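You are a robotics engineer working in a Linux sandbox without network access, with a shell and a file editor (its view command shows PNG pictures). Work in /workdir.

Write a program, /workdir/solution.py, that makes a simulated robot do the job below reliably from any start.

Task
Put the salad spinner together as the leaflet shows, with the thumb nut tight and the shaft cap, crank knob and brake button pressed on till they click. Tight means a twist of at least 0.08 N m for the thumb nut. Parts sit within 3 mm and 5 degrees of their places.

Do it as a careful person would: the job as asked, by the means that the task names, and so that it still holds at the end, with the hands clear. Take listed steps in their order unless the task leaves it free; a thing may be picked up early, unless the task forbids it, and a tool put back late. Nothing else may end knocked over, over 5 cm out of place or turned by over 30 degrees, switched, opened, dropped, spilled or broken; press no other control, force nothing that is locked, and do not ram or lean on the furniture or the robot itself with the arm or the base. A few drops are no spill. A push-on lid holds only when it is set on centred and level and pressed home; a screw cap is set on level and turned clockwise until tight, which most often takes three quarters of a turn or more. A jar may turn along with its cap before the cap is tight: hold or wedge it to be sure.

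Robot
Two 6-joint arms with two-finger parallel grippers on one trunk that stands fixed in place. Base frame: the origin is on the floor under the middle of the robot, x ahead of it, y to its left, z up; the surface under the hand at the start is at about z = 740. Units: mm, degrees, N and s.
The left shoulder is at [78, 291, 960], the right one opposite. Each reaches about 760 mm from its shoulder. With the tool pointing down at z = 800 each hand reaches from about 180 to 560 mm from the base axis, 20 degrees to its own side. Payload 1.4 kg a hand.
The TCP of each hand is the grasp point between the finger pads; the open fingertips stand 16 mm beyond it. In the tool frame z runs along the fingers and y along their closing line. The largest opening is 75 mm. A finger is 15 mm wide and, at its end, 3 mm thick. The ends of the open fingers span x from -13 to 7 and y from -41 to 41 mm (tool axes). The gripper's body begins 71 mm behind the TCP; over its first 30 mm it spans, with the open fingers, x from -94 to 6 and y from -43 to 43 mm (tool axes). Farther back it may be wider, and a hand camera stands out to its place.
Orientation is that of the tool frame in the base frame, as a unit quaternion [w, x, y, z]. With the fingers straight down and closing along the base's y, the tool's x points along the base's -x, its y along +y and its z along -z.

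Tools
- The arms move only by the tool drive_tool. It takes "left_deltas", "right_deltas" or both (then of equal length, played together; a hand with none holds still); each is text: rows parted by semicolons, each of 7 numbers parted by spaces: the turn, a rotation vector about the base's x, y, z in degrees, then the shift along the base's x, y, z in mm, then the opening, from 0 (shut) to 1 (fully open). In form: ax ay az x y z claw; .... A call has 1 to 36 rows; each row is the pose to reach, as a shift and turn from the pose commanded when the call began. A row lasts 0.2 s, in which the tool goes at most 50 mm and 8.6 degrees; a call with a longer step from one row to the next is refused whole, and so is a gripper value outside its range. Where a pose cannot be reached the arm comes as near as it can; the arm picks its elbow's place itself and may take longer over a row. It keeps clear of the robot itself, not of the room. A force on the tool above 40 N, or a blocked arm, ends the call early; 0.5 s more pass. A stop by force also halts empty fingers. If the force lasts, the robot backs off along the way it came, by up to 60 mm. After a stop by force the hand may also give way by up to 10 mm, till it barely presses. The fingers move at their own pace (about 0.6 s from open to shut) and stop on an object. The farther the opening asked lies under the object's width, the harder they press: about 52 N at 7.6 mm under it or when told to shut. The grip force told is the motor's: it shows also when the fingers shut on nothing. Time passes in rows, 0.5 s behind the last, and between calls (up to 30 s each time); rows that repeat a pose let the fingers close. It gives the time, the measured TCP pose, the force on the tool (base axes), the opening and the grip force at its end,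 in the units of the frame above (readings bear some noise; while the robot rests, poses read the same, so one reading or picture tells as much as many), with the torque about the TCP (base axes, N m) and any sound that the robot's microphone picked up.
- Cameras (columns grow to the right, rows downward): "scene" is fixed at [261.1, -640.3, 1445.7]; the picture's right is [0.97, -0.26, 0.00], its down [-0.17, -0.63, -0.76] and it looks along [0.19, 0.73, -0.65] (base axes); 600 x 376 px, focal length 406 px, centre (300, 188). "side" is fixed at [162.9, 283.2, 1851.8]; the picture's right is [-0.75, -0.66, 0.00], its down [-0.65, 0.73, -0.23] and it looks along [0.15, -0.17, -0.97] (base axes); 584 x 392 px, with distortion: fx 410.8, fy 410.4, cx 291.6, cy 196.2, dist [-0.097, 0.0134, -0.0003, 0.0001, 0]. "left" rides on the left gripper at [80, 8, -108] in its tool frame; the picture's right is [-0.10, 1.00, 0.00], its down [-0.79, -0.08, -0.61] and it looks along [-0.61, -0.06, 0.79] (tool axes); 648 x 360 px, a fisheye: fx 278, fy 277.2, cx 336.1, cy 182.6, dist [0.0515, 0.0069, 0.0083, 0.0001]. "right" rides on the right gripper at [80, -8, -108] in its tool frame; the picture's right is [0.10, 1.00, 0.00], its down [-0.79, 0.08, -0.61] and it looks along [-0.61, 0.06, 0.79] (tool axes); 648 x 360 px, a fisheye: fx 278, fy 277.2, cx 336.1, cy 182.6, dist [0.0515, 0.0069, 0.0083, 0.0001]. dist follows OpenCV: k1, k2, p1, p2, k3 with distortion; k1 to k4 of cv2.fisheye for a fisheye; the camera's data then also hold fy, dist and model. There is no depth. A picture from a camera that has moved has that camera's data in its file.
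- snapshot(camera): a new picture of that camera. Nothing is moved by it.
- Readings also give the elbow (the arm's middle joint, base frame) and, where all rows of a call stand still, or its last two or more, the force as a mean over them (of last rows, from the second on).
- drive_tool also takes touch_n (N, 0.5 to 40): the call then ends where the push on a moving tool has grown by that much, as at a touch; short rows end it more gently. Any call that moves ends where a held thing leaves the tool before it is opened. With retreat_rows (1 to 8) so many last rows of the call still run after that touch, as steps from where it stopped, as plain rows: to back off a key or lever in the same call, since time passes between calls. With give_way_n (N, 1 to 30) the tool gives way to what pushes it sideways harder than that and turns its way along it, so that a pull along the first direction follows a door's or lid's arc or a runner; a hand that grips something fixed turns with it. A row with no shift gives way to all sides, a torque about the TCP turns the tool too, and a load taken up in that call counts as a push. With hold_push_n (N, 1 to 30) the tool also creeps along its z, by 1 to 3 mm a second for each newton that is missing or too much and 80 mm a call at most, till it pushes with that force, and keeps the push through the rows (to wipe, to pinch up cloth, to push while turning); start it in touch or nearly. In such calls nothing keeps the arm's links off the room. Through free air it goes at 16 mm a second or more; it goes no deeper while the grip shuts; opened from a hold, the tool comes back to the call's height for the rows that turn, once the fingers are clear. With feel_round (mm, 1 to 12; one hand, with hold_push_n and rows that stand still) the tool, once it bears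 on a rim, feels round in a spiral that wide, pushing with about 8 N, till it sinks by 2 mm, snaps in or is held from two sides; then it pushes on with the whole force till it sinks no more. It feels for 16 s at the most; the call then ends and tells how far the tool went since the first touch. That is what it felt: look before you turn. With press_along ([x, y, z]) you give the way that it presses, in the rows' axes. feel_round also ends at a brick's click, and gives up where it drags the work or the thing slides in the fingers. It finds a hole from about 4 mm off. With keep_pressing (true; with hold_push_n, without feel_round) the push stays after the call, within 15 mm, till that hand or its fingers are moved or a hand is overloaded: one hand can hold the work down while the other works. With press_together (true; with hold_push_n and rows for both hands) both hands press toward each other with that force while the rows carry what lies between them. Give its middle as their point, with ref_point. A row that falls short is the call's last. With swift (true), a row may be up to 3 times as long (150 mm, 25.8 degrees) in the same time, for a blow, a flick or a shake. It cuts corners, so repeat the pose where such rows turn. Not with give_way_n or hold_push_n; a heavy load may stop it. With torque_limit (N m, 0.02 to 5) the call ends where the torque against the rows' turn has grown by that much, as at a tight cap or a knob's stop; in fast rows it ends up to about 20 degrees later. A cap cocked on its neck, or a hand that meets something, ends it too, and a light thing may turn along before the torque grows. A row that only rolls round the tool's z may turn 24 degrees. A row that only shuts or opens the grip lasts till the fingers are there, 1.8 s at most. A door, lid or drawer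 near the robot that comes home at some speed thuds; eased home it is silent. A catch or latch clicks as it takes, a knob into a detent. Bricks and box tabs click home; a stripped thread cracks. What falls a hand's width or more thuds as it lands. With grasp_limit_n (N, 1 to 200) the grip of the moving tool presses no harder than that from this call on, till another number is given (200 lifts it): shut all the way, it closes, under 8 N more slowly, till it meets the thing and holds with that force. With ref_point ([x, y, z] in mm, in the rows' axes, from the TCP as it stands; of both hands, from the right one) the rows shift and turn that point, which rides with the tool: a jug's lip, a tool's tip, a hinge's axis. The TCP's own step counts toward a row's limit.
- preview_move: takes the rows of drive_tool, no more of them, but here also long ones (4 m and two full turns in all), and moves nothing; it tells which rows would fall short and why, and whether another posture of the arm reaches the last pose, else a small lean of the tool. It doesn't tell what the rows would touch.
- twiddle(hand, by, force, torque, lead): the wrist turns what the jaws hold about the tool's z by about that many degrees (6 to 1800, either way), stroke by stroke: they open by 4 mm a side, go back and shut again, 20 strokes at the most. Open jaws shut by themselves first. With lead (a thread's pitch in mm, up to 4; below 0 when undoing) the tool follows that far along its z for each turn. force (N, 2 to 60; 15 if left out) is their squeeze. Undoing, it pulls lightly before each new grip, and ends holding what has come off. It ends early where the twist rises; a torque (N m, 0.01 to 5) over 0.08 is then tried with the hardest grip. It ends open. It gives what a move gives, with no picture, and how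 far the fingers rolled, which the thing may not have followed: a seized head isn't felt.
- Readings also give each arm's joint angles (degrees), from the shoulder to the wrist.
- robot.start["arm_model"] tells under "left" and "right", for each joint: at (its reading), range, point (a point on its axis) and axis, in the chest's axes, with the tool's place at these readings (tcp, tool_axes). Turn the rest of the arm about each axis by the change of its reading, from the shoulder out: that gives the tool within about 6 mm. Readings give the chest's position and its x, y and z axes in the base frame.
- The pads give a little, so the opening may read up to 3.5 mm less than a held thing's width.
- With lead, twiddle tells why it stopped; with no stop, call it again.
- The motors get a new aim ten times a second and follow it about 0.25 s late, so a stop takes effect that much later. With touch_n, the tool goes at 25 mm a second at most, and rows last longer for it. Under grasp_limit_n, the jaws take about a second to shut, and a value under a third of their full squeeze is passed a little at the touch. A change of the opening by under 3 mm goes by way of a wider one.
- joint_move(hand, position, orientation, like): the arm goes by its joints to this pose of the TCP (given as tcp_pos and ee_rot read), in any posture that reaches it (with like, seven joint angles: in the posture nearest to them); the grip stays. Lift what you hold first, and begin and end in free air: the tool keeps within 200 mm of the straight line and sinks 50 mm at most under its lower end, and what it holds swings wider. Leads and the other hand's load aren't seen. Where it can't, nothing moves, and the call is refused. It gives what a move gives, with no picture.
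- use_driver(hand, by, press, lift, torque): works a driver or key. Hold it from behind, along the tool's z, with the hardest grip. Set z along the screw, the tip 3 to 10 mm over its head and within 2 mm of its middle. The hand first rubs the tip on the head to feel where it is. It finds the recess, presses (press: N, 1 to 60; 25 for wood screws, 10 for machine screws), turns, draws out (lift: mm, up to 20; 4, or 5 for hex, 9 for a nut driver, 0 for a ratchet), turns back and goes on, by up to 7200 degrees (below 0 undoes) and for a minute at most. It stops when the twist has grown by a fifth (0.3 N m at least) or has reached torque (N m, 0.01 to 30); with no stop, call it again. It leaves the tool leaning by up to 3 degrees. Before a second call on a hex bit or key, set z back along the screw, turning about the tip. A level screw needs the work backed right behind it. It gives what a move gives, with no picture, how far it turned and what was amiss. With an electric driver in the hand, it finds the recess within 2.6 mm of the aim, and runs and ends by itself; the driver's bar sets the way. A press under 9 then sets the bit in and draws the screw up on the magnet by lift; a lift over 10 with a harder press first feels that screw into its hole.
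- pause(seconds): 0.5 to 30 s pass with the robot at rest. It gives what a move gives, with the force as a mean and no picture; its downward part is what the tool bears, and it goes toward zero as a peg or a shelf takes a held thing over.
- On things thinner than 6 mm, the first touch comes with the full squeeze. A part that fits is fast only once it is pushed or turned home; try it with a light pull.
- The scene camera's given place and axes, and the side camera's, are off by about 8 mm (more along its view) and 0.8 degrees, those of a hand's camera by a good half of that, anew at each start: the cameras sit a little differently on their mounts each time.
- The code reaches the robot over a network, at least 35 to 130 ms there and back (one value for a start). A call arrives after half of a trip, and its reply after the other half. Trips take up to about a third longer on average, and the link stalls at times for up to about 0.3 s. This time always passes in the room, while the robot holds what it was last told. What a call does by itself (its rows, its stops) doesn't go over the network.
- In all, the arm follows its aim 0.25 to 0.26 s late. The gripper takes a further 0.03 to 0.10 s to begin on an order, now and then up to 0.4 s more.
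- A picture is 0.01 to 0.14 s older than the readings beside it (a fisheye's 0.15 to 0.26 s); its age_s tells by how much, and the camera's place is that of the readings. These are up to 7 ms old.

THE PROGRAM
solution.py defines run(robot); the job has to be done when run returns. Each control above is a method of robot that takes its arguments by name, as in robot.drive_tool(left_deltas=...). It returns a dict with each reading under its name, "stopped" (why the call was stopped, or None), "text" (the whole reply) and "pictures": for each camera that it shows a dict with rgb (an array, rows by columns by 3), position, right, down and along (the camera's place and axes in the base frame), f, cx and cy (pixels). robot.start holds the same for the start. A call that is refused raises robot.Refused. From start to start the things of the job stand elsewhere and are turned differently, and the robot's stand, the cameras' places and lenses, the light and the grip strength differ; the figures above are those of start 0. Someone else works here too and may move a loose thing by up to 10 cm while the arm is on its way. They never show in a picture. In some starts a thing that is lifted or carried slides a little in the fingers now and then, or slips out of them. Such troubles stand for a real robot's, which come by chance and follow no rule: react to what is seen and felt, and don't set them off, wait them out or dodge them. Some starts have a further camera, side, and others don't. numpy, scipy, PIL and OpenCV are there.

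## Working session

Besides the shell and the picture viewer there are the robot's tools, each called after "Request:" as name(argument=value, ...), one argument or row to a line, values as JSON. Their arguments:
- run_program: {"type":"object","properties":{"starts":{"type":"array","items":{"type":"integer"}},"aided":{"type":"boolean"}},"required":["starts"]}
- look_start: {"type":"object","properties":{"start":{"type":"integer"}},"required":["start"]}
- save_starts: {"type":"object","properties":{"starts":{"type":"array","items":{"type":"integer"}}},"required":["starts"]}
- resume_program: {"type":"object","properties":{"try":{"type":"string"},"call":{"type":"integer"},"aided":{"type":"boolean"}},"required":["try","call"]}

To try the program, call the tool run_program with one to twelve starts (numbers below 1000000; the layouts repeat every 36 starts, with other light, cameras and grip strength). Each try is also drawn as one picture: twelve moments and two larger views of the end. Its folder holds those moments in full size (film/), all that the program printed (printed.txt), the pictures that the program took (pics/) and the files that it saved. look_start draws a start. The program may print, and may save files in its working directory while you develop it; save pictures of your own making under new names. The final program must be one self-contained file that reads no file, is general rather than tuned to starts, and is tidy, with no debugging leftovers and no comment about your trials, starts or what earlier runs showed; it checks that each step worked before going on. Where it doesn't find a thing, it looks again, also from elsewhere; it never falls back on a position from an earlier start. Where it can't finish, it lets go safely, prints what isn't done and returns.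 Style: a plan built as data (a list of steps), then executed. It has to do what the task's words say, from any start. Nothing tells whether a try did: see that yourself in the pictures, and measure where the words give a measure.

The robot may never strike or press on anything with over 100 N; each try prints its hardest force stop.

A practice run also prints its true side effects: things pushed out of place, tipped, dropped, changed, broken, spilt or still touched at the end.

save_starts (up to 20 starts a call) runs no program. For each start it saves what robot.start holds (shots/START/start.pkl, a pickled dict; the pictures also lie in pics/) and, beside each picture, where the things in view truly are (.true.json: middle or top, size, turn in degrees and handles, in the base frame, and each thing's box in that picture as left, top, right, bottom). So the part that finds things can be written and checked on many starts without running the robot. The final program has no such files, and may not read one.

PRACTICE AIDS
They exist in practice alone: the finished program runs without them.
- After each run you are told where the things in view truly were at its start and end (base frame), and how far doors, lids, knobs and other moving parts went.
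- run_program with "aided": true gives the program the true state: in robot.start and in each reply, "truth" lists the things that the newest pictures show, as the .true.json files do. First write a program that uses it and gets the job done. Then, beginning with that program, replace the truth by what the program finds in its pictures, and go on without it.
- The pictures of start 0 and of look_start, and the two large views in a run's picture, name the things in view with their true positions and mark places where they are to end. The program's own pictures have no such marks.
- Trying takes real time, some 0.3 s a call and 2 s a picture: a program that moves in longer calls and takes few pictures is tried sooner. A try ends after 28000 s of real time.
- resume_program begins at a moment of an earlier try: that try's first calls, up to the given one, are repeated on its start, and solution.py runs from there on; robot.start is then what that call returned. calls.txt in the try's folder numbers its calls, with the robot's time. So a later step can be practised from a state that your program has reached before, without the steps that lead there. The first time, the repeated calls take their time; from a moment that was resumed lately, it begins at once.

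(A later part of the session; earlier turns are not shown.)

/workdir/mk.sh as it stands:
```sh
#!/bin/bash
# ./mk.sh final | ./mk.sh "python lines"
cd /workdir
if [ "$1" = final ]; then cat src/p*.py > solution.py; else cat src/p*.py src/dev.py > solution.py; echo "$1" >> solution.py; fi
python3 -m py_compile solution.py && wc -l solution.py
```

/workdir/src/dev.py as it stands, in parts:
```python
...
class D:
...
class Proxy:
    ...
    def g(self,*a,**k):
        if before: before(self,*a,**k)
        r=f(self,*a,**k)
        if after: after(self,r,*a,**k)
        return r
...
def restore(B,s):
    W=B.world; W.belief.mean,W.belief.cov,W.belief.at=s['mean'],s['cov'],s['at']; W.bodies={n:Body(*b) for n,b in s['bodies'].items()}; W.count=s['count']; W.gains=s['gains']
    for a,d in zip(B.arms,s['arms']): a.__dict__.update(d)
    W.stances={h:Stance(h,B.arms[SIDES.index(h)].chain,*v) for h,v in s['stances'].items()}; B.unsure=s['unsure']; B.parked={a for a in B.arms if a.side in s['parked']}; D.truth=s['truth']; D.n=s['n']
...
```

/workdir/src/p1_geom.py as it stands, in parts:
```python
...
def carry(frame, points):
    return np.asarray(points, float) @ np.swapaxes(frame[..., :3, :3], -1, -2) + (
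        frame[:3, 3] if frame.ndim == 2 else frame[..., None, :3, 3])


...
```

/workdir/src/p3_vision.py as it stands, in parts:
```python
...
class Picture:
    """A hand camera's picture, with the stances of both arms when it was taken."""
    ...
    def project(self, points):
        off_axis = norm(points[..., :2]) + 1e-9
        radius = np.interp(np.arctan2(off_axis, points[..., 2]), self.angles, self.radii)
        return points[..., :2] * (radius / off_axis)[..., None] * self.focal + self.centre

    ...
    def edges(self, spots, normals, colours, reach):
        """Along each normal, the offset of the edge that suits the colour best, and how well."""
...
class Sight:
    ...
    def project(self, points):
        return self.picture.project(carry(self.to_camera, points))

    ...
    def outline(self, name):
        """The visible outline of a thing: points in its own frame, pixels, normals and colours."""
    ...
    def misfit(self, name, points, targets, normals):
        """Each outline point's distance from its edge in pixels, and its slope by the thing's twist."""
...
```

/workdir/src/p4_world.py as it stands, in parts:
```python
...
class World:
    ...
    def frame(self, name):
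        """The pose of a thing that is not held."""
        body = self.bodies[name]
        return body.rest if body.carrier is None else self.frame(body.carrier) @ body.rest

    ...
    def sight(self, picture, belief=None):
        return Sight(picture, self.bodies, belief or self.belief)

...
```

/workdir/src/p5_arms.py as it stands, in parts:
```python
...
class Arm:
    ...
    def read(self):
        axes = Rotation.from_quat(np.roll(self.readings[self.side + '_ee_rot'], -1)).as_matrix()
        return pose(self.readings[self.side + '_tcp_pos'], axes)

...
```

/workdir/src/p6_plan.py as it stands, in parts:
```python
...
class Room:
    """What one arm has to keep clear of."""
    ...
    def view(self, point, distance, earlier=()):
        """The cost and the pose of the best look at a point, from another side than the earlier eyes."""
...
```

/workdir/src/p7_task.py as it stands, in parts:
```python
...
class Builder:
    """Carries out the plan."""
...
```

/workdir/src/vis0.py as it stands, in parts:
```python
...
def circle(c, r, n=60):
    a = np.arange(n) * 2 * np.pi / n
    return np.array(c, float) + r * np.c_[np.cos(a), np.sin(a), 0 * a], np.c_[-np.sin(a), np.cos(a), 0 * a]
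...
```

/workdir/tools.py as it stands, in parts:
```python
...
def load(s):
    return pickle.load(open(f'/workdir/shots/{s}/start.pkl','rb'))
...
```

```bash
cd /workdir && cat src/dev.py; cat tools.py
```

```text
# ================================================================ development harness (not part of the final program)
import pickle, time, os, traceback, functools, glob
np.set_printoptions(precision=1, suppress=True, linewidth=220)
FULL={'bowl':'spinner bowl','basket':'spinner basket','disc':'drive disc','lid':'spinner lid','wheel':'crank wheel','gear':'small gear','cap':'shaft cap','nut':'thumb nut','knob':'crank knob','button':'brake button','board':'spinner board'}
class D:
    log=None; n=0; truth={}; B=None; t0=time.time(); pics=0; calls=[]; sim=0; cpu=0
def L(*a):
    print('[%d %ds]'%(D.n,time.time()-D.t0),*[('%.2f'%x if isinstance(x,(float,np.floating)) else x) for x in a],file=D.log,flush=True)
def tr(n):
    t=D.truth.get(FULL[n]); return '' if t is None else 'T%s y%d t%d'%([int(x) for x in t['centre']],t['yaw'],t['tilt'])
def est(n):
    T=D.B.frame(n); return '%s E%s y%.0f t%.1f %s'%(n,carry(T,Z*SHAPES[n].height/2),heading(T[:3,0]),tilt_of(T[:3,2]),tr(n))
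class Proxy:
    def __init__(s,r): s.r=r; s.start=r.start; s.Refused=r.Refused
    def __getattr__(s,name):
        def f(**kw):
            D.n+=1
            try: r=getattr(s.r,name)(**kw)
            except s.r.Refused as e: L('REFUSED',name,e); raise
            for t in r.get('truth',[]): D.truth[t['name']]=t
            ex=[l for l in r['text'].split('\n') if not l.startswith(('time','left_','right_','chest','left joints','right joints','taken'))]
            if ex: L('  reply',ex)
            D.calls.append((D.n,name,kw,{k:v for k,v in r.items() if k not in('pictures','text')}))
            return r
        return f
def wrap(cls,name,after=None,before=None):
    f=getattr(cls,name)
    @functools.wraps(f)
    def g(self,*a,**k):
        if before: before(self,*a,**k)
        r=f(self,*a,**k)
        if after: after(self,r,*a,**k)
        return r
    setattr(cls,name,g)
def draw(W,pictures,belief,tag):
    for p in pictures:
        S=W.sight(p,belief); k=2; im=(255*(cv2.resize(p.rgb,None,fx=k,fy=k,interpolation=cv2.INTER_CUBIC).clip(0,255)/255)**.8).astype(np.uint8)
        for n in list(W.bodies)+[(p.side,1),(p.side,-1)]:
            P,uv,nm,c=S.outline(n)
            if not len(P): continue
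            off,w=p.edges(uv,nm,c,1.5)
            for (u,v),o,ww in zip(uv,off,w): cv2.circle(im,(int(((u+.5)*k-.5)*16),int(((v+.5)*k-.5)*16)),14,(0,255,255) if ww>.15 and abs(o)<.8 else (255,0,255),-1,cv2.LINE_AA,4)
        cv2.imwrite('o%04d_%s.jpg'%(p.n,p.side),im[...,::-1],[1,88])
def state(B):
    W=B.world
    return dict(mean=W.belief.mean.copy(),cov=W.belief.cov.copy(),at=dict(W.belief.at),bodies={n:(b.carrier,b.rest.copy()) for n,b in W.bodies.items()},count=W.count,gains=W.gains,
      stances={h:(s.read,s.width,s.stray) for h,s in W.stances.items()},unsure=set(B.unsure),parked=[a.side for a in B.parked],truth=dict(D.truth),n=D.n,
      readings={k:v for k,v in B.arms[0].readings.items() if k!='pictures'},arms=[{k:v for k,v in a.__dict__.items() if k not in('robot','world','chain','readings')} for a in B.arms])
def restore(B,s):
    W=B.world; W.belief.mean,W.belief.cov,W.belief.at=s['mean'],s['cov'],s['at']; W.bodies={n:Body(*b) for n,b in s['bodies'].items()}; W.count=s['count']; W.gains=s['gains']
    for a,d in zip(B.arms,s['arms']): a.__dict__.update(d)
    W.stances={h:Stance(h,B.arms[SIDES.index(h)].chain,*v) for h,v in s['stances'].items()}; B.unsure=s['unsure']; B.parked={a for a in B.arms if a.side in s['parked']}; D.truth=s['truth']; D.n=s['n']
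def checkpoint(B,tag):
    pickle.dump(state(B),open('state_%s.pkl'%tag,'wb')); L('== checkpoint',tag,'call',D.n)
def on_picture(B,p,arm,data=None):
    p.n=D.n; D.pics+=1; raw=data or arm.readings['pictures'][arm.side]
    pickle.dump(dict(pic=raw,side=arm.side,state=state(B)),open('p%04d_%s.pkl'%(D.n,arm.side),'wb'))
def shares(f): return ' '.join('%s:%.2f/%d'%(n if isinstance(n,str) else 'f',f.share(n),e) for n,e in f.expected.items() if e>6)
def install():
    wrap(Builder,'picture',on_picture)
    wrap(Builder,'update',lambda B,f,P,*a:(L('  update',[p.side[0] for p in P],shares(f)),draw(B.world,P,None,'')))
    wrap(World,'calibrate',lambda W,f,P:(L('calibrated',shares(f)),draw(W,P,None,'')))
    wrap(World,'choose',lambda W,r,n,P,*a,**k:(L('  choose',n,r[0].share(n),'lead',r[1]),len(P)<5 and draw(W,P,r[0].belief,'')))
    wrap(World,'search',lambda W,r,n,P,*a,**k:L('  search',n,len(P),[(round(float(s),2),f.round()) for s,f in r[:2]]) if len(P)>3 or r[0][0]<.6 else None)
    wrap(World,'turn_over',lambda W,r,n:L('  turned over',n))
    wrap(Builder,'get_bearings',lambda B,r:[L('  ',est(n)) for n in B.world.bodies])
    wrap(Builder,'carry_out',None,lambda B,s:checkpoint(B,s.part))
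    wrap(Builder,'tighten',None,lambda B,s:checkpoint(B,'tighten'))
    wrap(Builder,'locate',lambda B,r,n:L('located',est(n)))
    def mv(B,r,step):
        m,last=r; T=m.goal@m.grasp; P=B.world.frame(step.part)@m.grasp
        L('move',step.part,m.arm.side,'last' if last else 'relay','cost',m.cost,'site',m.site.point,'pick',m.arm.joints_for(P).round(),'pitch %.0f'%tilt_of(-P[:3,2]),'goal',m.goal[:3,3].round(),m.arm.joints_for(T).round(),'pitch %.0f tilt %.0f yaw %.0f'%(tilt_of(-T[:3,2]),tilt_of(m.goal[:3,2]),heading(m.goal[:3,0])))
    wrap(Builder,'choose_move',mv)
    wrap(Builder,'take',lambda B,r,n,m:L('took',est(n),'w',m.arm.width))
    wrap(Builder,'see_in_hand',lambda B,r,s,P:(L('  in hand',est(s.part),'miss',(B.frame(s.part)-B.seat(s))[:3,3],'|',est(s.host)),draw(B.world,P,None,'')))
    wrap(Builder,'check',lambda B,r,s,P:L('checked',est(s.part)))
    wrap(Builder,'sink',None,lambda B,a,s,h:setattr(D,'step',s))
    wrap(Arm,'settle',lambda a,r,t,tol:L('  settled',(a.tool-t)[:3,3],'trim',np.array2string(a.trim,precision=2)))
    wrap(Arm,'set_fingers',lambda a,r,o,**k:L('  fingers',o,a.width,'tool',a.tool[:3,3]) if k and a.held is None and not getattr(D,'quiet',0) else None)
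    def pr(a,r,force,rows=10,path=None,**k):
        if not getattr(D,'quiet',0): L('  press',force,k,'turn' if path is not None else '','off',(D.B.frame(D.step.part)-D.B.seat(D.step))[:3,3],'F',r[a.side+'_contact_force'],'w',a.width,tr(D.step.part))
    wrap(Arm,'press',pr)
    init=Trouble.__init__
    Trouble.__init__=lambda s,*a:(init(s,*a),L('TROUBLE',*a))[0]
final_run=run
def run(robot):
    D.log=open('log.txt','w'); D.t0=time.time(); D.n=0; D.calls=[]; D.pics=0; D.truth={t['name']:t for t in robot.start.get('truth',[])}
    if not getattr(D,'installed',0): install(); D.installed=1
    P=Proxy(robot); init=Builder.__init__; plan=list(PLAN); bearings=Builder.get_bearings
    def start(B,r):
        D.B=B
        if RESUME:
            s=pickle.load(open('/workdir/runs/%s/state_%s.pkl'%RESUME,'rb')); P.start={**s['readings'],'pictures':None}; init(B,P); restore(B,s)
        else: init(B,r)
    Builder.__init__=start
    names=[s.part for s in PLAN]
    if UNTIL: del PLAN[names.index(UNTIL)+1:]
    if RESUME:
        Builder.get_bearings=lambda B:None; del PLAN[:names.index('nut' if RESUME[1]=='tighten' else RESUME[1])]
    try: (EXPERIMENT or final_run)(P)
    except Exception: traceback.print_exc(); traceback.print_exc(file=D.log)
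    finally:
        Builder.__init__=init; PLAN[:]=plan; Builder.get_bearings=bearings
        pickle.dump(D.calls,open('calls.pkl','wb')); L('END pics',D.pics,'cpu',time.process_time()); print('calls',D.n,'pics',D.pics,'real %ds'%(time.time()-D.t0))
RESUME=None; UNTIL=None; EXPERIMENT=None
import pickle, json, numpy as np, cv2
from PIL import Image
def load(s):
    return pickle.load(open(f'/workdir/shots/{s}/start.pkl','rb'))
def truth(s):
    t={}
    import glob
    for f in glob.glob(f'/workdir/shots/{s}/pics/*.true.json'):
        for th in json.load(open(f))['things']:
            t[th['name']]=th
    return t
def up(im,k):
    return cv2.resize(im,None,fx=k,fy=k,interpolation=cv2.INTER_CUBIC)
def save(im,p='/workdir/tmp/v.png'):
    Image.fromarray(np.ascontiguousarray(im).astype(np.uint8)).save(p)
def grid(ims,cols):
    h=max(i.shape[0] for i in ims); w=max(i.shape[1] for i in ims)
    rows=(len(ims)+cols-1)//cols
    g=np.zeros((rows*h,cols*w,3),np.uint8)
    for k,i in enumerate(ims):
        g[k//cols*h:k//cols*h+i.shape[0],k%cols*w:k%cols*w+i.shape[1]]=i
    return g
```

```bash
cd /workdir && ./mk.sh "UNTIL='wheel'"
```

```text
1970 solution.py
```

Request:
run_program(
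  starts=[0],
  aided=true,
)

```text
start 0: the program ran to its end; ended at 481 s after 261 calls; force stops 0; side effects: none; picture: runs/021_start0/film.png
truly, at the start (base frame, mm): spinner basket middle [507.0, 367.0, 790.0], turned -90.0 degrees; drive disc middle [327.0, 518.0, 773.0], turned -177.0 degrees; spinner lid middle [482.0, -200.0, 773.0], turned -83.0 degrees; small gear middle [296.0, 314.0, 758.0], turned 37.0 degrees; crank wheel middle [285.0, 71.0, 764.0], turned 42.0 degrees; shaft cap middle [381.0, -3.0, 760.0], turned 55.0 degrees; thumb nut middle [287.0, -163.0, 760.0], turned 10.0 degrees; crank knob middle [477.0, -69.0, 768.0], turned 129.0 degrees; brake button middle [526.0, -7.0, 759.0], turned -41.0 degrees; spinner bowl middle [492.0, 162.0, 799.0], turned -90.0 degrees; spinner board middle [447.0, 162.0, 759.0], turned -90.0 degrees
truly, at the end (base frame, mm): spinner basket middle [492.0, 161.0, 798.0], turned -128.0 degrees; drive disc middle [381.0, 523.0, 773.0], turned 173.0 degrees; spinner lid middle [482.0, -200.0, 773.0], turned -83.0 degrees; small gear middle [296.0, 314.0, 758.0], turned 37.0 degrees; crank wheel middle [285.0, 71.0, 764.0], turned 42.0 degrees; shaft cap middle [381.0, -3.0, 760.0], turned 55.0 degrees; thumb nut middle [287.0, -163.0, 760.0], turned 10.0 degrees; crank knob middle [477.0, -69.0, 768.0], turned 129.0 degrees; brake button middle [526.0, -7.0, 759.0], turned -41.0 degrees
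disc: the bowl is not where it was
disc: the bowl was not found
disc: the bowl was not found
disc: the bowl was not found
disc: the bowl was not found
disc: the bowl was not found
disc: the bowl was not found
disc: the bowl was not found
disc: the bowl was not found
Stopped, because the bowl was not found. Not done: disc, lid, gear, cap, wheel
calls 261 pics 82 real 596s
```

```bash
cd /workdir && cut -c1-260 runs/021_start0/log.txt | head -90
```

```text
[26 62s]   search lid 12 [(0.69, array([ 488., -191.,  752.])), (0.24, array([776., 145., 752.]))]
[26 63s]   search disc 12 [(0.64, array([328., 516., 752.])), (0.27, array([ 631., -501.,  752.]))]
[26 64s]   search basket 12 [(0.73, array([529., 366., 752.])), (0.21, array([364., 678., 752.]))]
[26 65s]   search bowl 12 [(0.43, array([503., 154., 752.])), (0.15, array([ 569., -557.,  752.]))]
[26 67s] calibrated f:0.75/186 f:0.86/186 board:0.80/534 lid:0.79/1558 disc:0.87/556 basket:0.68/769 bowl:0.86/1296 f:0.77/186 f:0.76/186
[26 68s]   search wheel 12 [(0.92, array([282.,  73., 752.])), (0.23, array([291., 307., 752.]))]
[26 70s]   choose wheel 0.72 lead 0.72
[26 70s]   search gear 12 [(0.93, array([292., 314., 752.])), (0.4, array([631., 743., 740.]))]
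[26 71s]   choose gear 0.58 lead 0.58
[26 71s]   search cap 12 [(0.96, array([377.,  -3., 752.])), (0.62, array([548., 177., 752.]))]
[26 71s]   choose cap 0.90 lead 0.90
[26 72s]   search nut 12 [(0.83, array([ 282., -166.,  752.])), (0.32, array([489., 296., 752.]))]
[26 72s]   choose nut 0.88 lead 0.88
[26 72s]   search knob 12 [(0.84, array([473., -68., 752.])), (0.35, array([ 383., -185.,  752.]))]
[26 73s]   choose knob 0.79 lead 0.79
[26 73s]   search button 12 [(0.8, array([521.,  -7., 752.])), (0.23, array([611., 734., 740.]))]
[26 73s]   choose button 0.84 lead 0.84
[26 73s]    lid E[ 478.1 -202.3  773.3] y-83 t1.0 T[482, -200, 773] y-83 t0
[26 73s]    disc E[322.6 519.  775.3] y-0 t0.7 T[327, 518, 773] y-177 t0
[26 73s]    basket E[502.8 367.7 789.5] y-0 t0.3 T[507, 367, 790] y-90 t0
[26 73s]    bowl E[488.3 162.5 799.4] y-0 t0.3 T[492, 162, 799] y-90 t0
[26 73s]    board E[442.9 161.8 765. ] y-0 t0.0 T[447, 162, 759] y-90 t0
[26 73s]    wheel E[280.3  71.5 765.2] y1 t0.5 T[285, 71, 764] y42 t0
[26 73s]    gear E[291.9 314.6 758.9] y-8 t0.4 T[296, 314, 758] y37 t0
[26 73s]    cap E[376.4  -2.7 760.2] y-0 t0.7 T[381, -3, 760] y55 t0
[26 73s]    nut E[ 282.4 -163.1  760.9] y-0 t0.3 T[287, -163, 760] y10 t0
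[26 73s]    knob E[473.  -68.9 766.6] y-0 t0.8 T[477, -69, 768] y129 t0
[26 73s]    button E[522.2  -6.9 759. ] y0 t0.3 T[526, -7, 759] y-41 t0
[26 73s] == checkpoint basket call 26
[26 73s] move basket left last cost 0.42 site (0, 0, 42) pick [-9. 47. 78. 44. 90.  7.] pitch 8 goal [488. 162. 760.] [18. 46. 76. 46. 88. -3.] pitch 8 tilt 0 yaw -38
[31 98s]   update ['l'] disc:0.81/16 basket:0.88/79 bowl:0.88/91 board:0.64/9 f:0.18/27 f:0.07/27
[33 103s]   settled [-0.5 -0.5 -1.9] trim [ 0.02  0.03 -0.53  0.37  0.08 -0.06]
[35 107s]   fingers 0 20.10 tool [501.9 367.6 803.1]
[36 111s] took basket E[502.1 367.6 836.6] y0 t0.8 T[507, 366, 836] y-90 t0 w 20.10
[39 121s]   update ['l'] lid:0.78/143 bowl:0.84/18
[39 121s]   in hand basket E[486.2 161.8 838.3] y-38 t0.6 T[490, 161, 838] y-128 t0 miss [-2.2 -0.6 40.2] | bowl E[488.3 162.6 799.4] y-0 t0.4 T[492, 162, 799] y-90 t0
[42 133s]   settled [ 0.3 -0.1 -0. ] trim [-0.03 -0.4  -0.6   0.34  0.07  0.05]
[43 135s]   update ['l'] lid:0.81/144 bowl:0.82/22
[43 135s]   in hand basket E[488.6 162.9 843.3] y-38 t0.3 T[492, 162, 843] y-128 t0 miss [ 0.4  0.4 45.2] | bowl E[488.3 162.6 799.4] y-0 t0.4 T[492, 162, 799] y-90 t0
[45 147s]   press 3 {}  off [-0.3 -0.6 -0. ] F [1.2, -0.4, 3.1] w 20.10 T[492, 161, 798] y-128 t0
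[49 156s]   update ['l'] lid:0.80/143 bowl:0.78/25 f:0.21/31 f:0.26/31
[49 156s]   choose basket 0.95 lead 0.95
[49 156s] checked basket E[488.5 163.2 798.1] y-38 t0.4 T[492, 161, 798] y-128 t0
[49 156s] == checkpoint disc call 49
[49 156s] move disc left last cost 1.55 site (0, 0, 18) pick [-41.  30. 113.  26.  90.   5.] pitch 7 goal [489. 163. 829.] [18. 44. 70. 55. 88. -3.] pitch 8 tilt 0 yaw -68
[52 165s]   update ['l'] disc:0.84/77 f:0.35/31 f:0.21/31
[54 170s]   settled [-0.3 -0.8  0.6] trim [-0.07 -0.08 -0.32  0.27 -0.07 -0.1 ]
[56 176s]   fingers 0 11.00 tool [322.7 517.9 783.5]
[57 179s] took disc E[324.5 519.  826.6] y0 t1.0 T[328, 519, 824] y-177 t0 w 11.00
[60 192s]   update ['l'] lid:0.84/158 bowl:0.71/11
[60 192s] TROUBLE the bowl is not where it was
[69 216s]   update ['l'] lid:0.82/141 f:0.68/31 f:0.80/31
[72 222s]   update ['l'] board:0.88/32 f:0.68/31 f:0.60/31
[75 229s]   update ['l'] lid:0.83/141 board:0.62/8 f:0.70/31 f:0.72/31
[78 236s]   update ['l'] board:0.79/13 f:0.70/31 f:0.66/31
[81 242s]   update ['l'] lid:0.81/140 f:0.44/31 f:0.68/31
[84 247s]   update ['l'] board:0.79/16 f:0.70/31 f:0.68/31
[87 253s]   update ['l'] lid:0.84/140 f:0.79/31 f:0.84/31
[90 259s]   update ['l'] board:0.81/16 f:0.61/31 f:0.64/31
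[90 260s] TROUBLE the bowl was not found
[93 265s]   update ['l'] lid:0.77/125 f:0.54/31 f:0.78/31
[96 271s]   update ['l'] board:0.88/31 f:0.61/31 f:0.35/31
[99 278s]   update ['l'] lid:0.84/141 f:0.81/31 f:0.71/31
[102 284s]   update ['l'] board:0.79/15 f:0.61/31 f:0.57/31
[105 290s]   update ['l'] lid:0.81/140 f:0.53/31 f:0.74/31
[108 297s]   update ['l'] board:0.80/16 f:0.71/31 f:0.60/31
[111 302s]   update ['l'] lid:0.80/140 f:0.09/31 f:0.25/31
[114 308s]   update ['l'] board:0.81/15 f:0.76/31 f:0.72/31
[114 308s] TROUBLE the bowl was not found
[117 313s]   update ['l'] lid:0.78/127 f:0.78/31 f:0.81/31
[120 319s]   update ['l'] board:0.88/31 f:0.69/31 f:0.55/31
[123 325s]   update ['l'] lid:0.81/141 board:0.60/7 f:0.71/31 f:0.75/31
[126 332s]   update ['l'] board:0.81/16 f:0.65/31 f:0.53/31
[129 338s]   update ['l'] lid:0.83/140 f:0.78/31 f:0.84/31
[132 344s]   update ['l'] board:0.79/16 f:0.78/31 f:0.82/31
[135 349s]   update ['l'] lid:0.85/141 board:0.81/27 f:0.67/31 f:0.62/31
[138 355s]   update ['l'] lid:0.78/17 board:0.65/6 f:0.69/31 f:0.65/31
[138 355s] TROUBLE the bowl was not found
[141 359s]   update ['l'] lid:0.77/125 f:0.78/31 f:0.75/31
[144 365s]   update ['l'] board:0.88/31 f:0.74/31 f:0.77/31
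[147 371s]   update ['l'] lid:0.82/141 board:0.59/7 f:0.61/31 f:0.71/31
[150 377s]   update ['l'] board:0.81/16 f:0.76/31 f:0.70/31
[153 382s]   update ['l'] lid:0.81/140 f:0.74/31 f:0.78/31
[156 387s]   update ['l'] board:0.81/16 f:0.45/31 f:0.32/31
[159 393s]   update ['l'] lid:0.82/140 f:0.44/31 f:0.62/31
[162 398s]   update ['l'] board:0.81/16 f:0.64/31 f:0.49/31
[162 398s] TROUBLE the bowl was not found
[165 403s]   update ['l'] lid:0.79/125 f:0.81/31 f:0.82/31
[168 409s]   update ['l'] board:0.87/31 f:0.56/31 f:0.50/31
[171 414s]   update ['l'] lid:0.80/132 f:0.76/31 f:0.80/31
```

View /workdir/runs/021_start0/film.png

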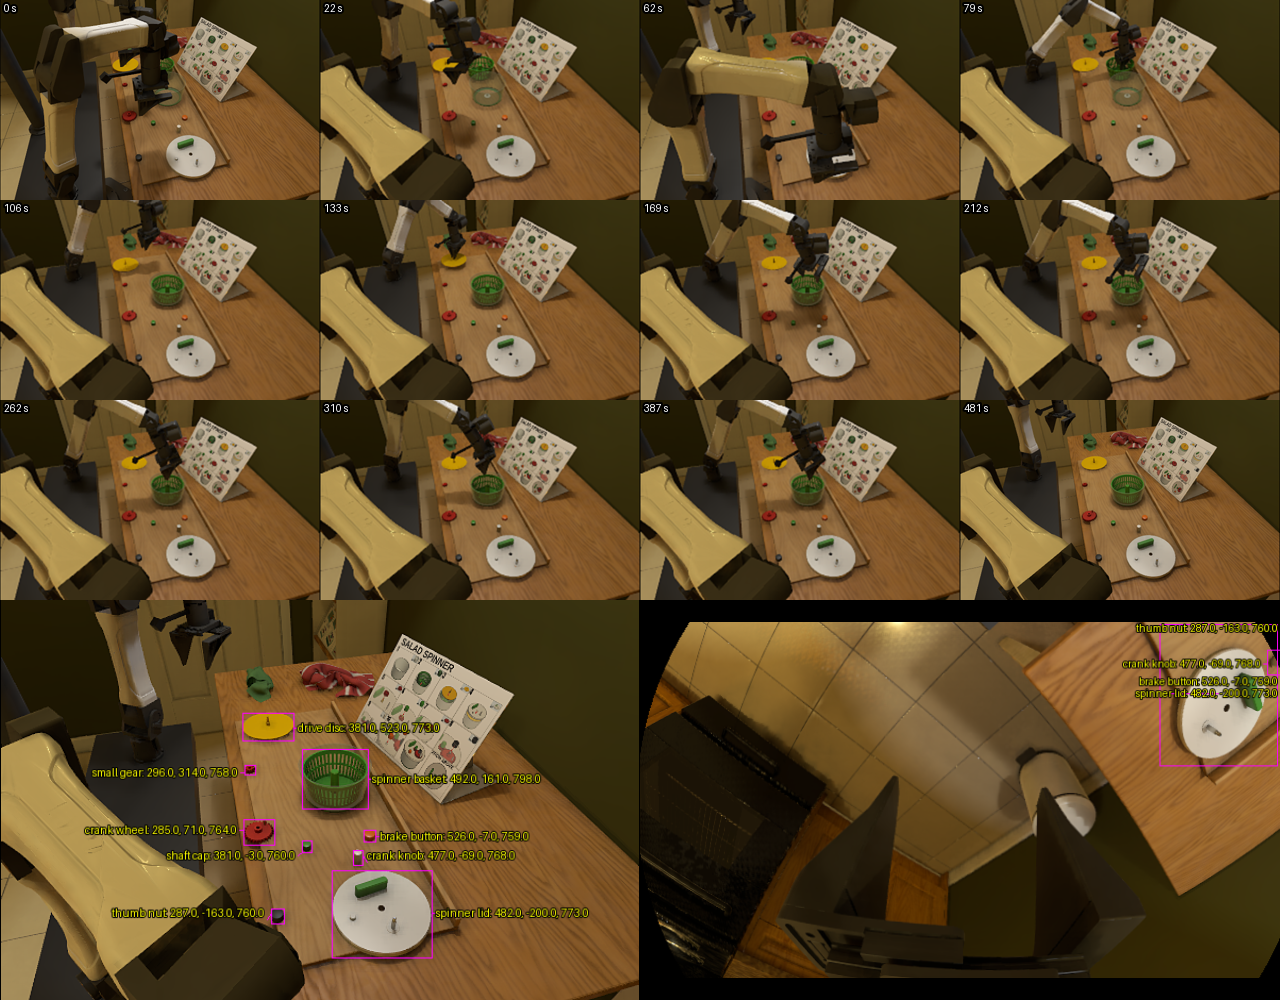

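```bash
cd /workdir && cat > ov.py <<'E'
import sys,glob,cv2,numpy as np
run=sys.argv[1]; ims=[]
for a in sys.argv[2:]:
    crop=None
    if ':' in a: a,c=a.split(':'); crop=[int(x) for x in c.split(',')]
    for f in sorted(glob.glob('/workdir/runs/%s*/o%04d_*.jpg'%(run,int(a)))):
        im=cv2.imread(f)
        if crop:
            x,y,w=crop; im=im[max(0,y-w*5//18):y+w*5//18,max(0,x-w//2):x+w//2]
        im=cv2.resize(im,(900,500),interpolation=cv2.INTER_AREA if im.shape[1]>900 else cv2.INTER_CUBIC); cv2.putText(im,f.split('/')[-1],(5,20),0,.6,(255,255,255),2); ims.append(im)
if len(ims)%2 and len(ims)>1: ims.append(0*ims[0])
cv2.imwrite('/workdir/tmp/v.png',np.vstack([np.hstack(ims[i:i+2]) for i in range(0,len(ims),2)]))
E
python3 ov.py 021 31 43 60 69; grep -n "search" runs/021_start0/log.txt | sed -n 11,20p | cut -c1-200
```

```text
(no output)
```

View /workdir/tmp/v.png

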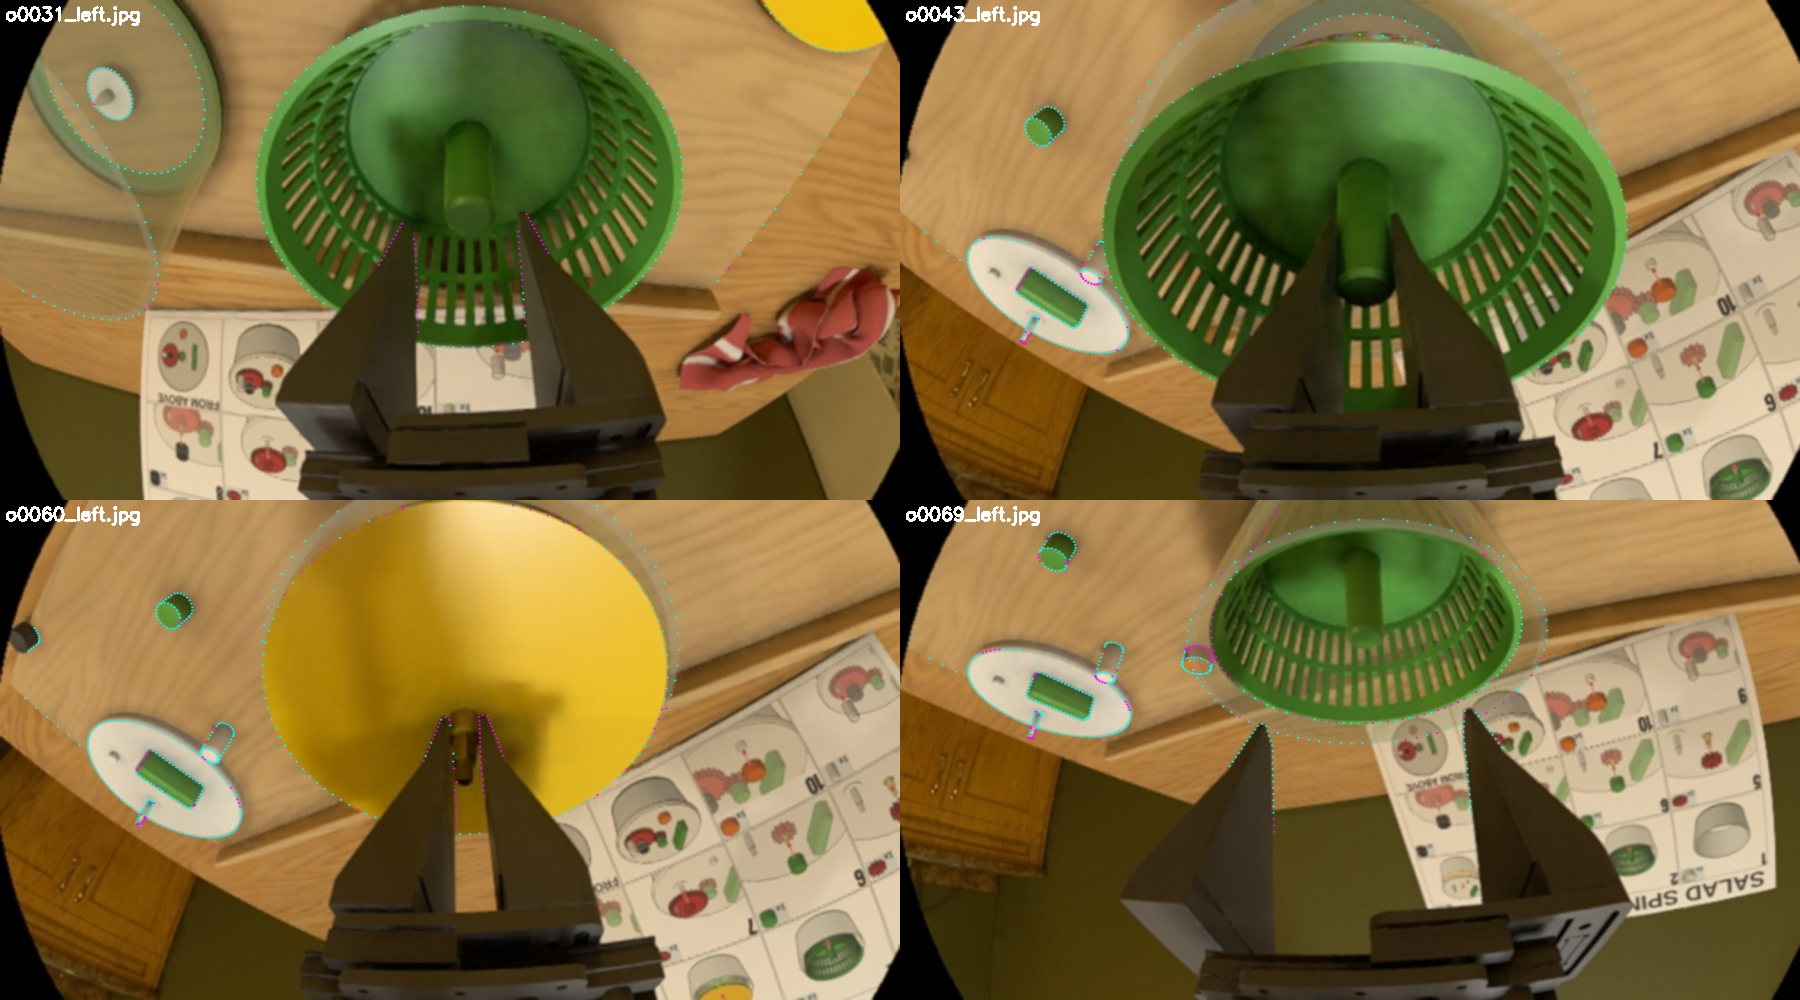

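```bash
cd /workdir && cat > offl.py <<'E'
# offline access to a run's pictures and states
import sys,pickle,glob,numpy as np
src=''.join(open(f).read() for f in sorted(glob.glob('/workdir/src/p*.py')))+open('/workdir/src/dev.py').read()
exec(compile(src,'sol','exec'))
D.log=sys.stdout
class Fake:
    Refused=ValueError
def folder(run): return glob.glob('/workdir/runs/%s*'%run)[0]
def builder(s):
    r=Fake(); r.start={**s['readings'],'pictures':None}; B=Builder(r); restore(B,s); D.B=B; return B
def at(run,tag): return builder(pickle.load(open(folder(run)+'/state_%s.pkl'%tag,'rb')))
def pic(run,n,B=None):
    d=pickle.load(open(glob.glob(folder(run)+'/p%04d_*.pkl'%n)[0],'rb')); B2=builder(d['state'])
    p=Picture(d['pic'],d['side'],dict(B2.world.stances),B2.world.gains[d['side']]); p.n=n
    return B2,p
def show(W,pics,belief=None,crop=None,k=2,dots=True):
    ims=[]
    for p in pics:
        S=W.sight(p,belief); im=(255*(cv2.resize(p.rgb,None,fx=k,fy=k,interpolation=cv2.INTER_CUBIC).clip(0,255)/255)**.8).astype(np.uint8)
        for n in (list(W.bodies)+[(p.side,1),(p.side,-1)])*dots:
            P,uv,nm,c=S.outline(n)
            if not len(P): continue
            off,w=p.edges(uv,nm,c,1.5)
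            for (u,v),o,ww in zip(uv,off,w): cv2.circle(im,(int(((u+.5)*k-.5)*16),int(((v+.5)*k-.5)*16)),20,(0,255,255) if ww>.15 and abs(o)<.8 else (255,0,255),-1,cv2.LINE_AA,4)
        if crop is not None:
            u,v=(S.project(np.array(crop,float)[None])[0]*k).astype(int); im=cv2.getRectSubPix(im,(600,450),(float(u),float(v)))
        ims.append(im)
    return ims
def sheet(ims,cols=3):
    while len(ims)%cols and len(ims)>cols: ims.append(0*ims[0])
    cv2.imwrite('/workdir/tmp/v.png',np.vstack([np.hstack(ims[i:i+cols]) for i in range(0,len(ims),cols)])[...,::-1])
E
cat > tmp/a1.py <<'E'
exec(open('/workdir/offl.py').read())
for n in (31,49,52,60,69,72,78,84,43):
    B,p=pic('021',n); S=B.world.sight(p); out=[]
    for way in (1,-1):
        nm=(p.side,way); P,uv,N,c=S.outline(nm)
        if len(P)<5: continue
        off,w=p.edges(uv,N,c,4); m,J=S.misfit(nm,P,uv+off[:,None]*N,N)
        A=J[:,:3]@S.frame(nm)[0][:3,:3]; g=w>.15
        x=np.linalg.lstsq(np.c_[A[g][:,:2],np.ones(g.sum())],-m[g],rcond=None)[0]; out.append(np.round(x,2).tolist())
    print(n,p.stances[p.side].width,B.arms[0].opening,out)
B,p=pic('021',39); a,b=B.arms
point=B.world.frame('bowl')[:3,3]+[0,0,20]
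print(Room(b,a).view(point,125,[carry(a.tool,[80,0,-108])]))
print(Room(b).view(point,125,[carry(a.tool,[80,0,-108])]))
E
python3 tmp/a1.py
```

```text
31 39.9 40.0 [[-44378.83, 2419.73, -182.11], [-551.63, -135.43, 92.61]]
49 34.3 34.1 [[-397409.51, 17340.97, 345.19], [110.37, 44.04, -53.83]]
52 32.1 32.0 [[-5.45, 1.74, 1.4], [-4.7, -1.34, 1.55]]
60 11.0 0 [[40.85, -5.61, -13.66], [6.95, 1.46, -3.57]]
69 74.6 75.0 [[-0.87, 0.17, 0.2], [0.3, 0.01, -0.43]]
72 74.6 75.0 [[-0.36, 0.27, -0.25], [-0.3, 0.31, -0.35]]
78 74.6 75.0 [[-0.89, 0.32, -0.01], [-0.47, -0.01, -0.43]]
84 74.6 75.0 [[0.08, 0.18, -0.22], [0.36, 0.58, -0.61]]
43 20.1 0 []
(np.float64(inf), array([[ -0.4,  -0.9,   0.3, 458.5],
       [ -0.7,   0.5,   0.6, 106.3],
       [ -0.6,   0. ,  -0.8, 881.8],
       [  0. ,   0. ,   0. ,   1. ]]))
(np.float64(13.104496665997704), array([[ -0.4,  -0.9,   0.2, 459.7],
       [ -0.8,   0.5,   0.4, 108.6],
       [ -0.5,   0. ,  -0.9, 921.5],
       [  0. ,   0. ,   0. ,   1. ]]))
```

```bash
cd /workdir && cat > tmp/a1.py <<'E'
exec(open('/workdir/offl.py').read())
ims=[]
for n in (31,49,52,60,69,72):
    B,p=pic('021',n); S=B.world.sight(p); out=[]
    for way in (1,-1):
        nm=(p.side,way); P,uv,N,c=S.outline(nm)
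        if len(P)<5: continue
        off,w=p.edges(uv,N,c,4); m,J=S.misfit(nm,P,uv+off[:,None]*N,N)
        A=J[:,:3]@S.frame(nm)[0][:3,:3]; g=(w>.15)&(abs(A[:,1])>1)
        inner=abs(P[:,1])<.1
        out.append([np.round(np.median((-m/A[:,1])[g&k]),2).item() if (g&k).any() else None for k in (inner,~inner)])
    print(n,p.stances[p.side].width,B.arms[0].opening,out, B.world.belief['left','mount'],B.world.belief['right','mount'])
    ims+=show(B.world,[p],crop=carry(B.arms[0].tool,[0,0,0]),k=4 if n<65 else 3)
sheet(ims)
E
python3 tmp/a1.py
```

```text
31 39.9 40.0 [[0.01, None], [-0.6, None]] [ 1.3 -2.8  2.3 -0.1 -0.1 -0.5] [ 1.5 -4.2  2.6  0.3  0.2  0.3]
49 34.3 34.1 [[-0.18, None], [-0.11, 0.77]] [ 1.3 -2.8  2.3 -0.1 -0.1 -0.5] [ 1.5 -4.2  2.6  0.3  0.2  0.3]
52 32.1 32.0 [[0.79, 0.26], [0.23, 0.92]] [ 1.3 -2.8  2.3 -0.1 -0.1 -0.5] [ 1.5 -4.2  2.6  0.3  0.2  0.3]
60 11.0 0 [[0.32, -0.79], [-0.89, -0.16]] [ 1.2 -2.8  2.3 -0.1 -0.1 -0.5] [ 1.5 -4.2  2.6  0.3  0.2  0.3]
69 74.6 75.0 [[-0.17, -0.39], [-0.23, -0.04]] [ 1.2 -2.8  2.3 -0.1 -0.1 -0.5] [ 1.5 -4.2  2.6  0.3  0.2  0.3]
72 74.6 75.0 [[0.28, 0.01], [0.18, 0.83]] [ 1.3 -2.8  2.3 -0.1 -0.1 -0.5] [ 1.5 -4.2  2.6  0.3  0.2  0.3]
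```

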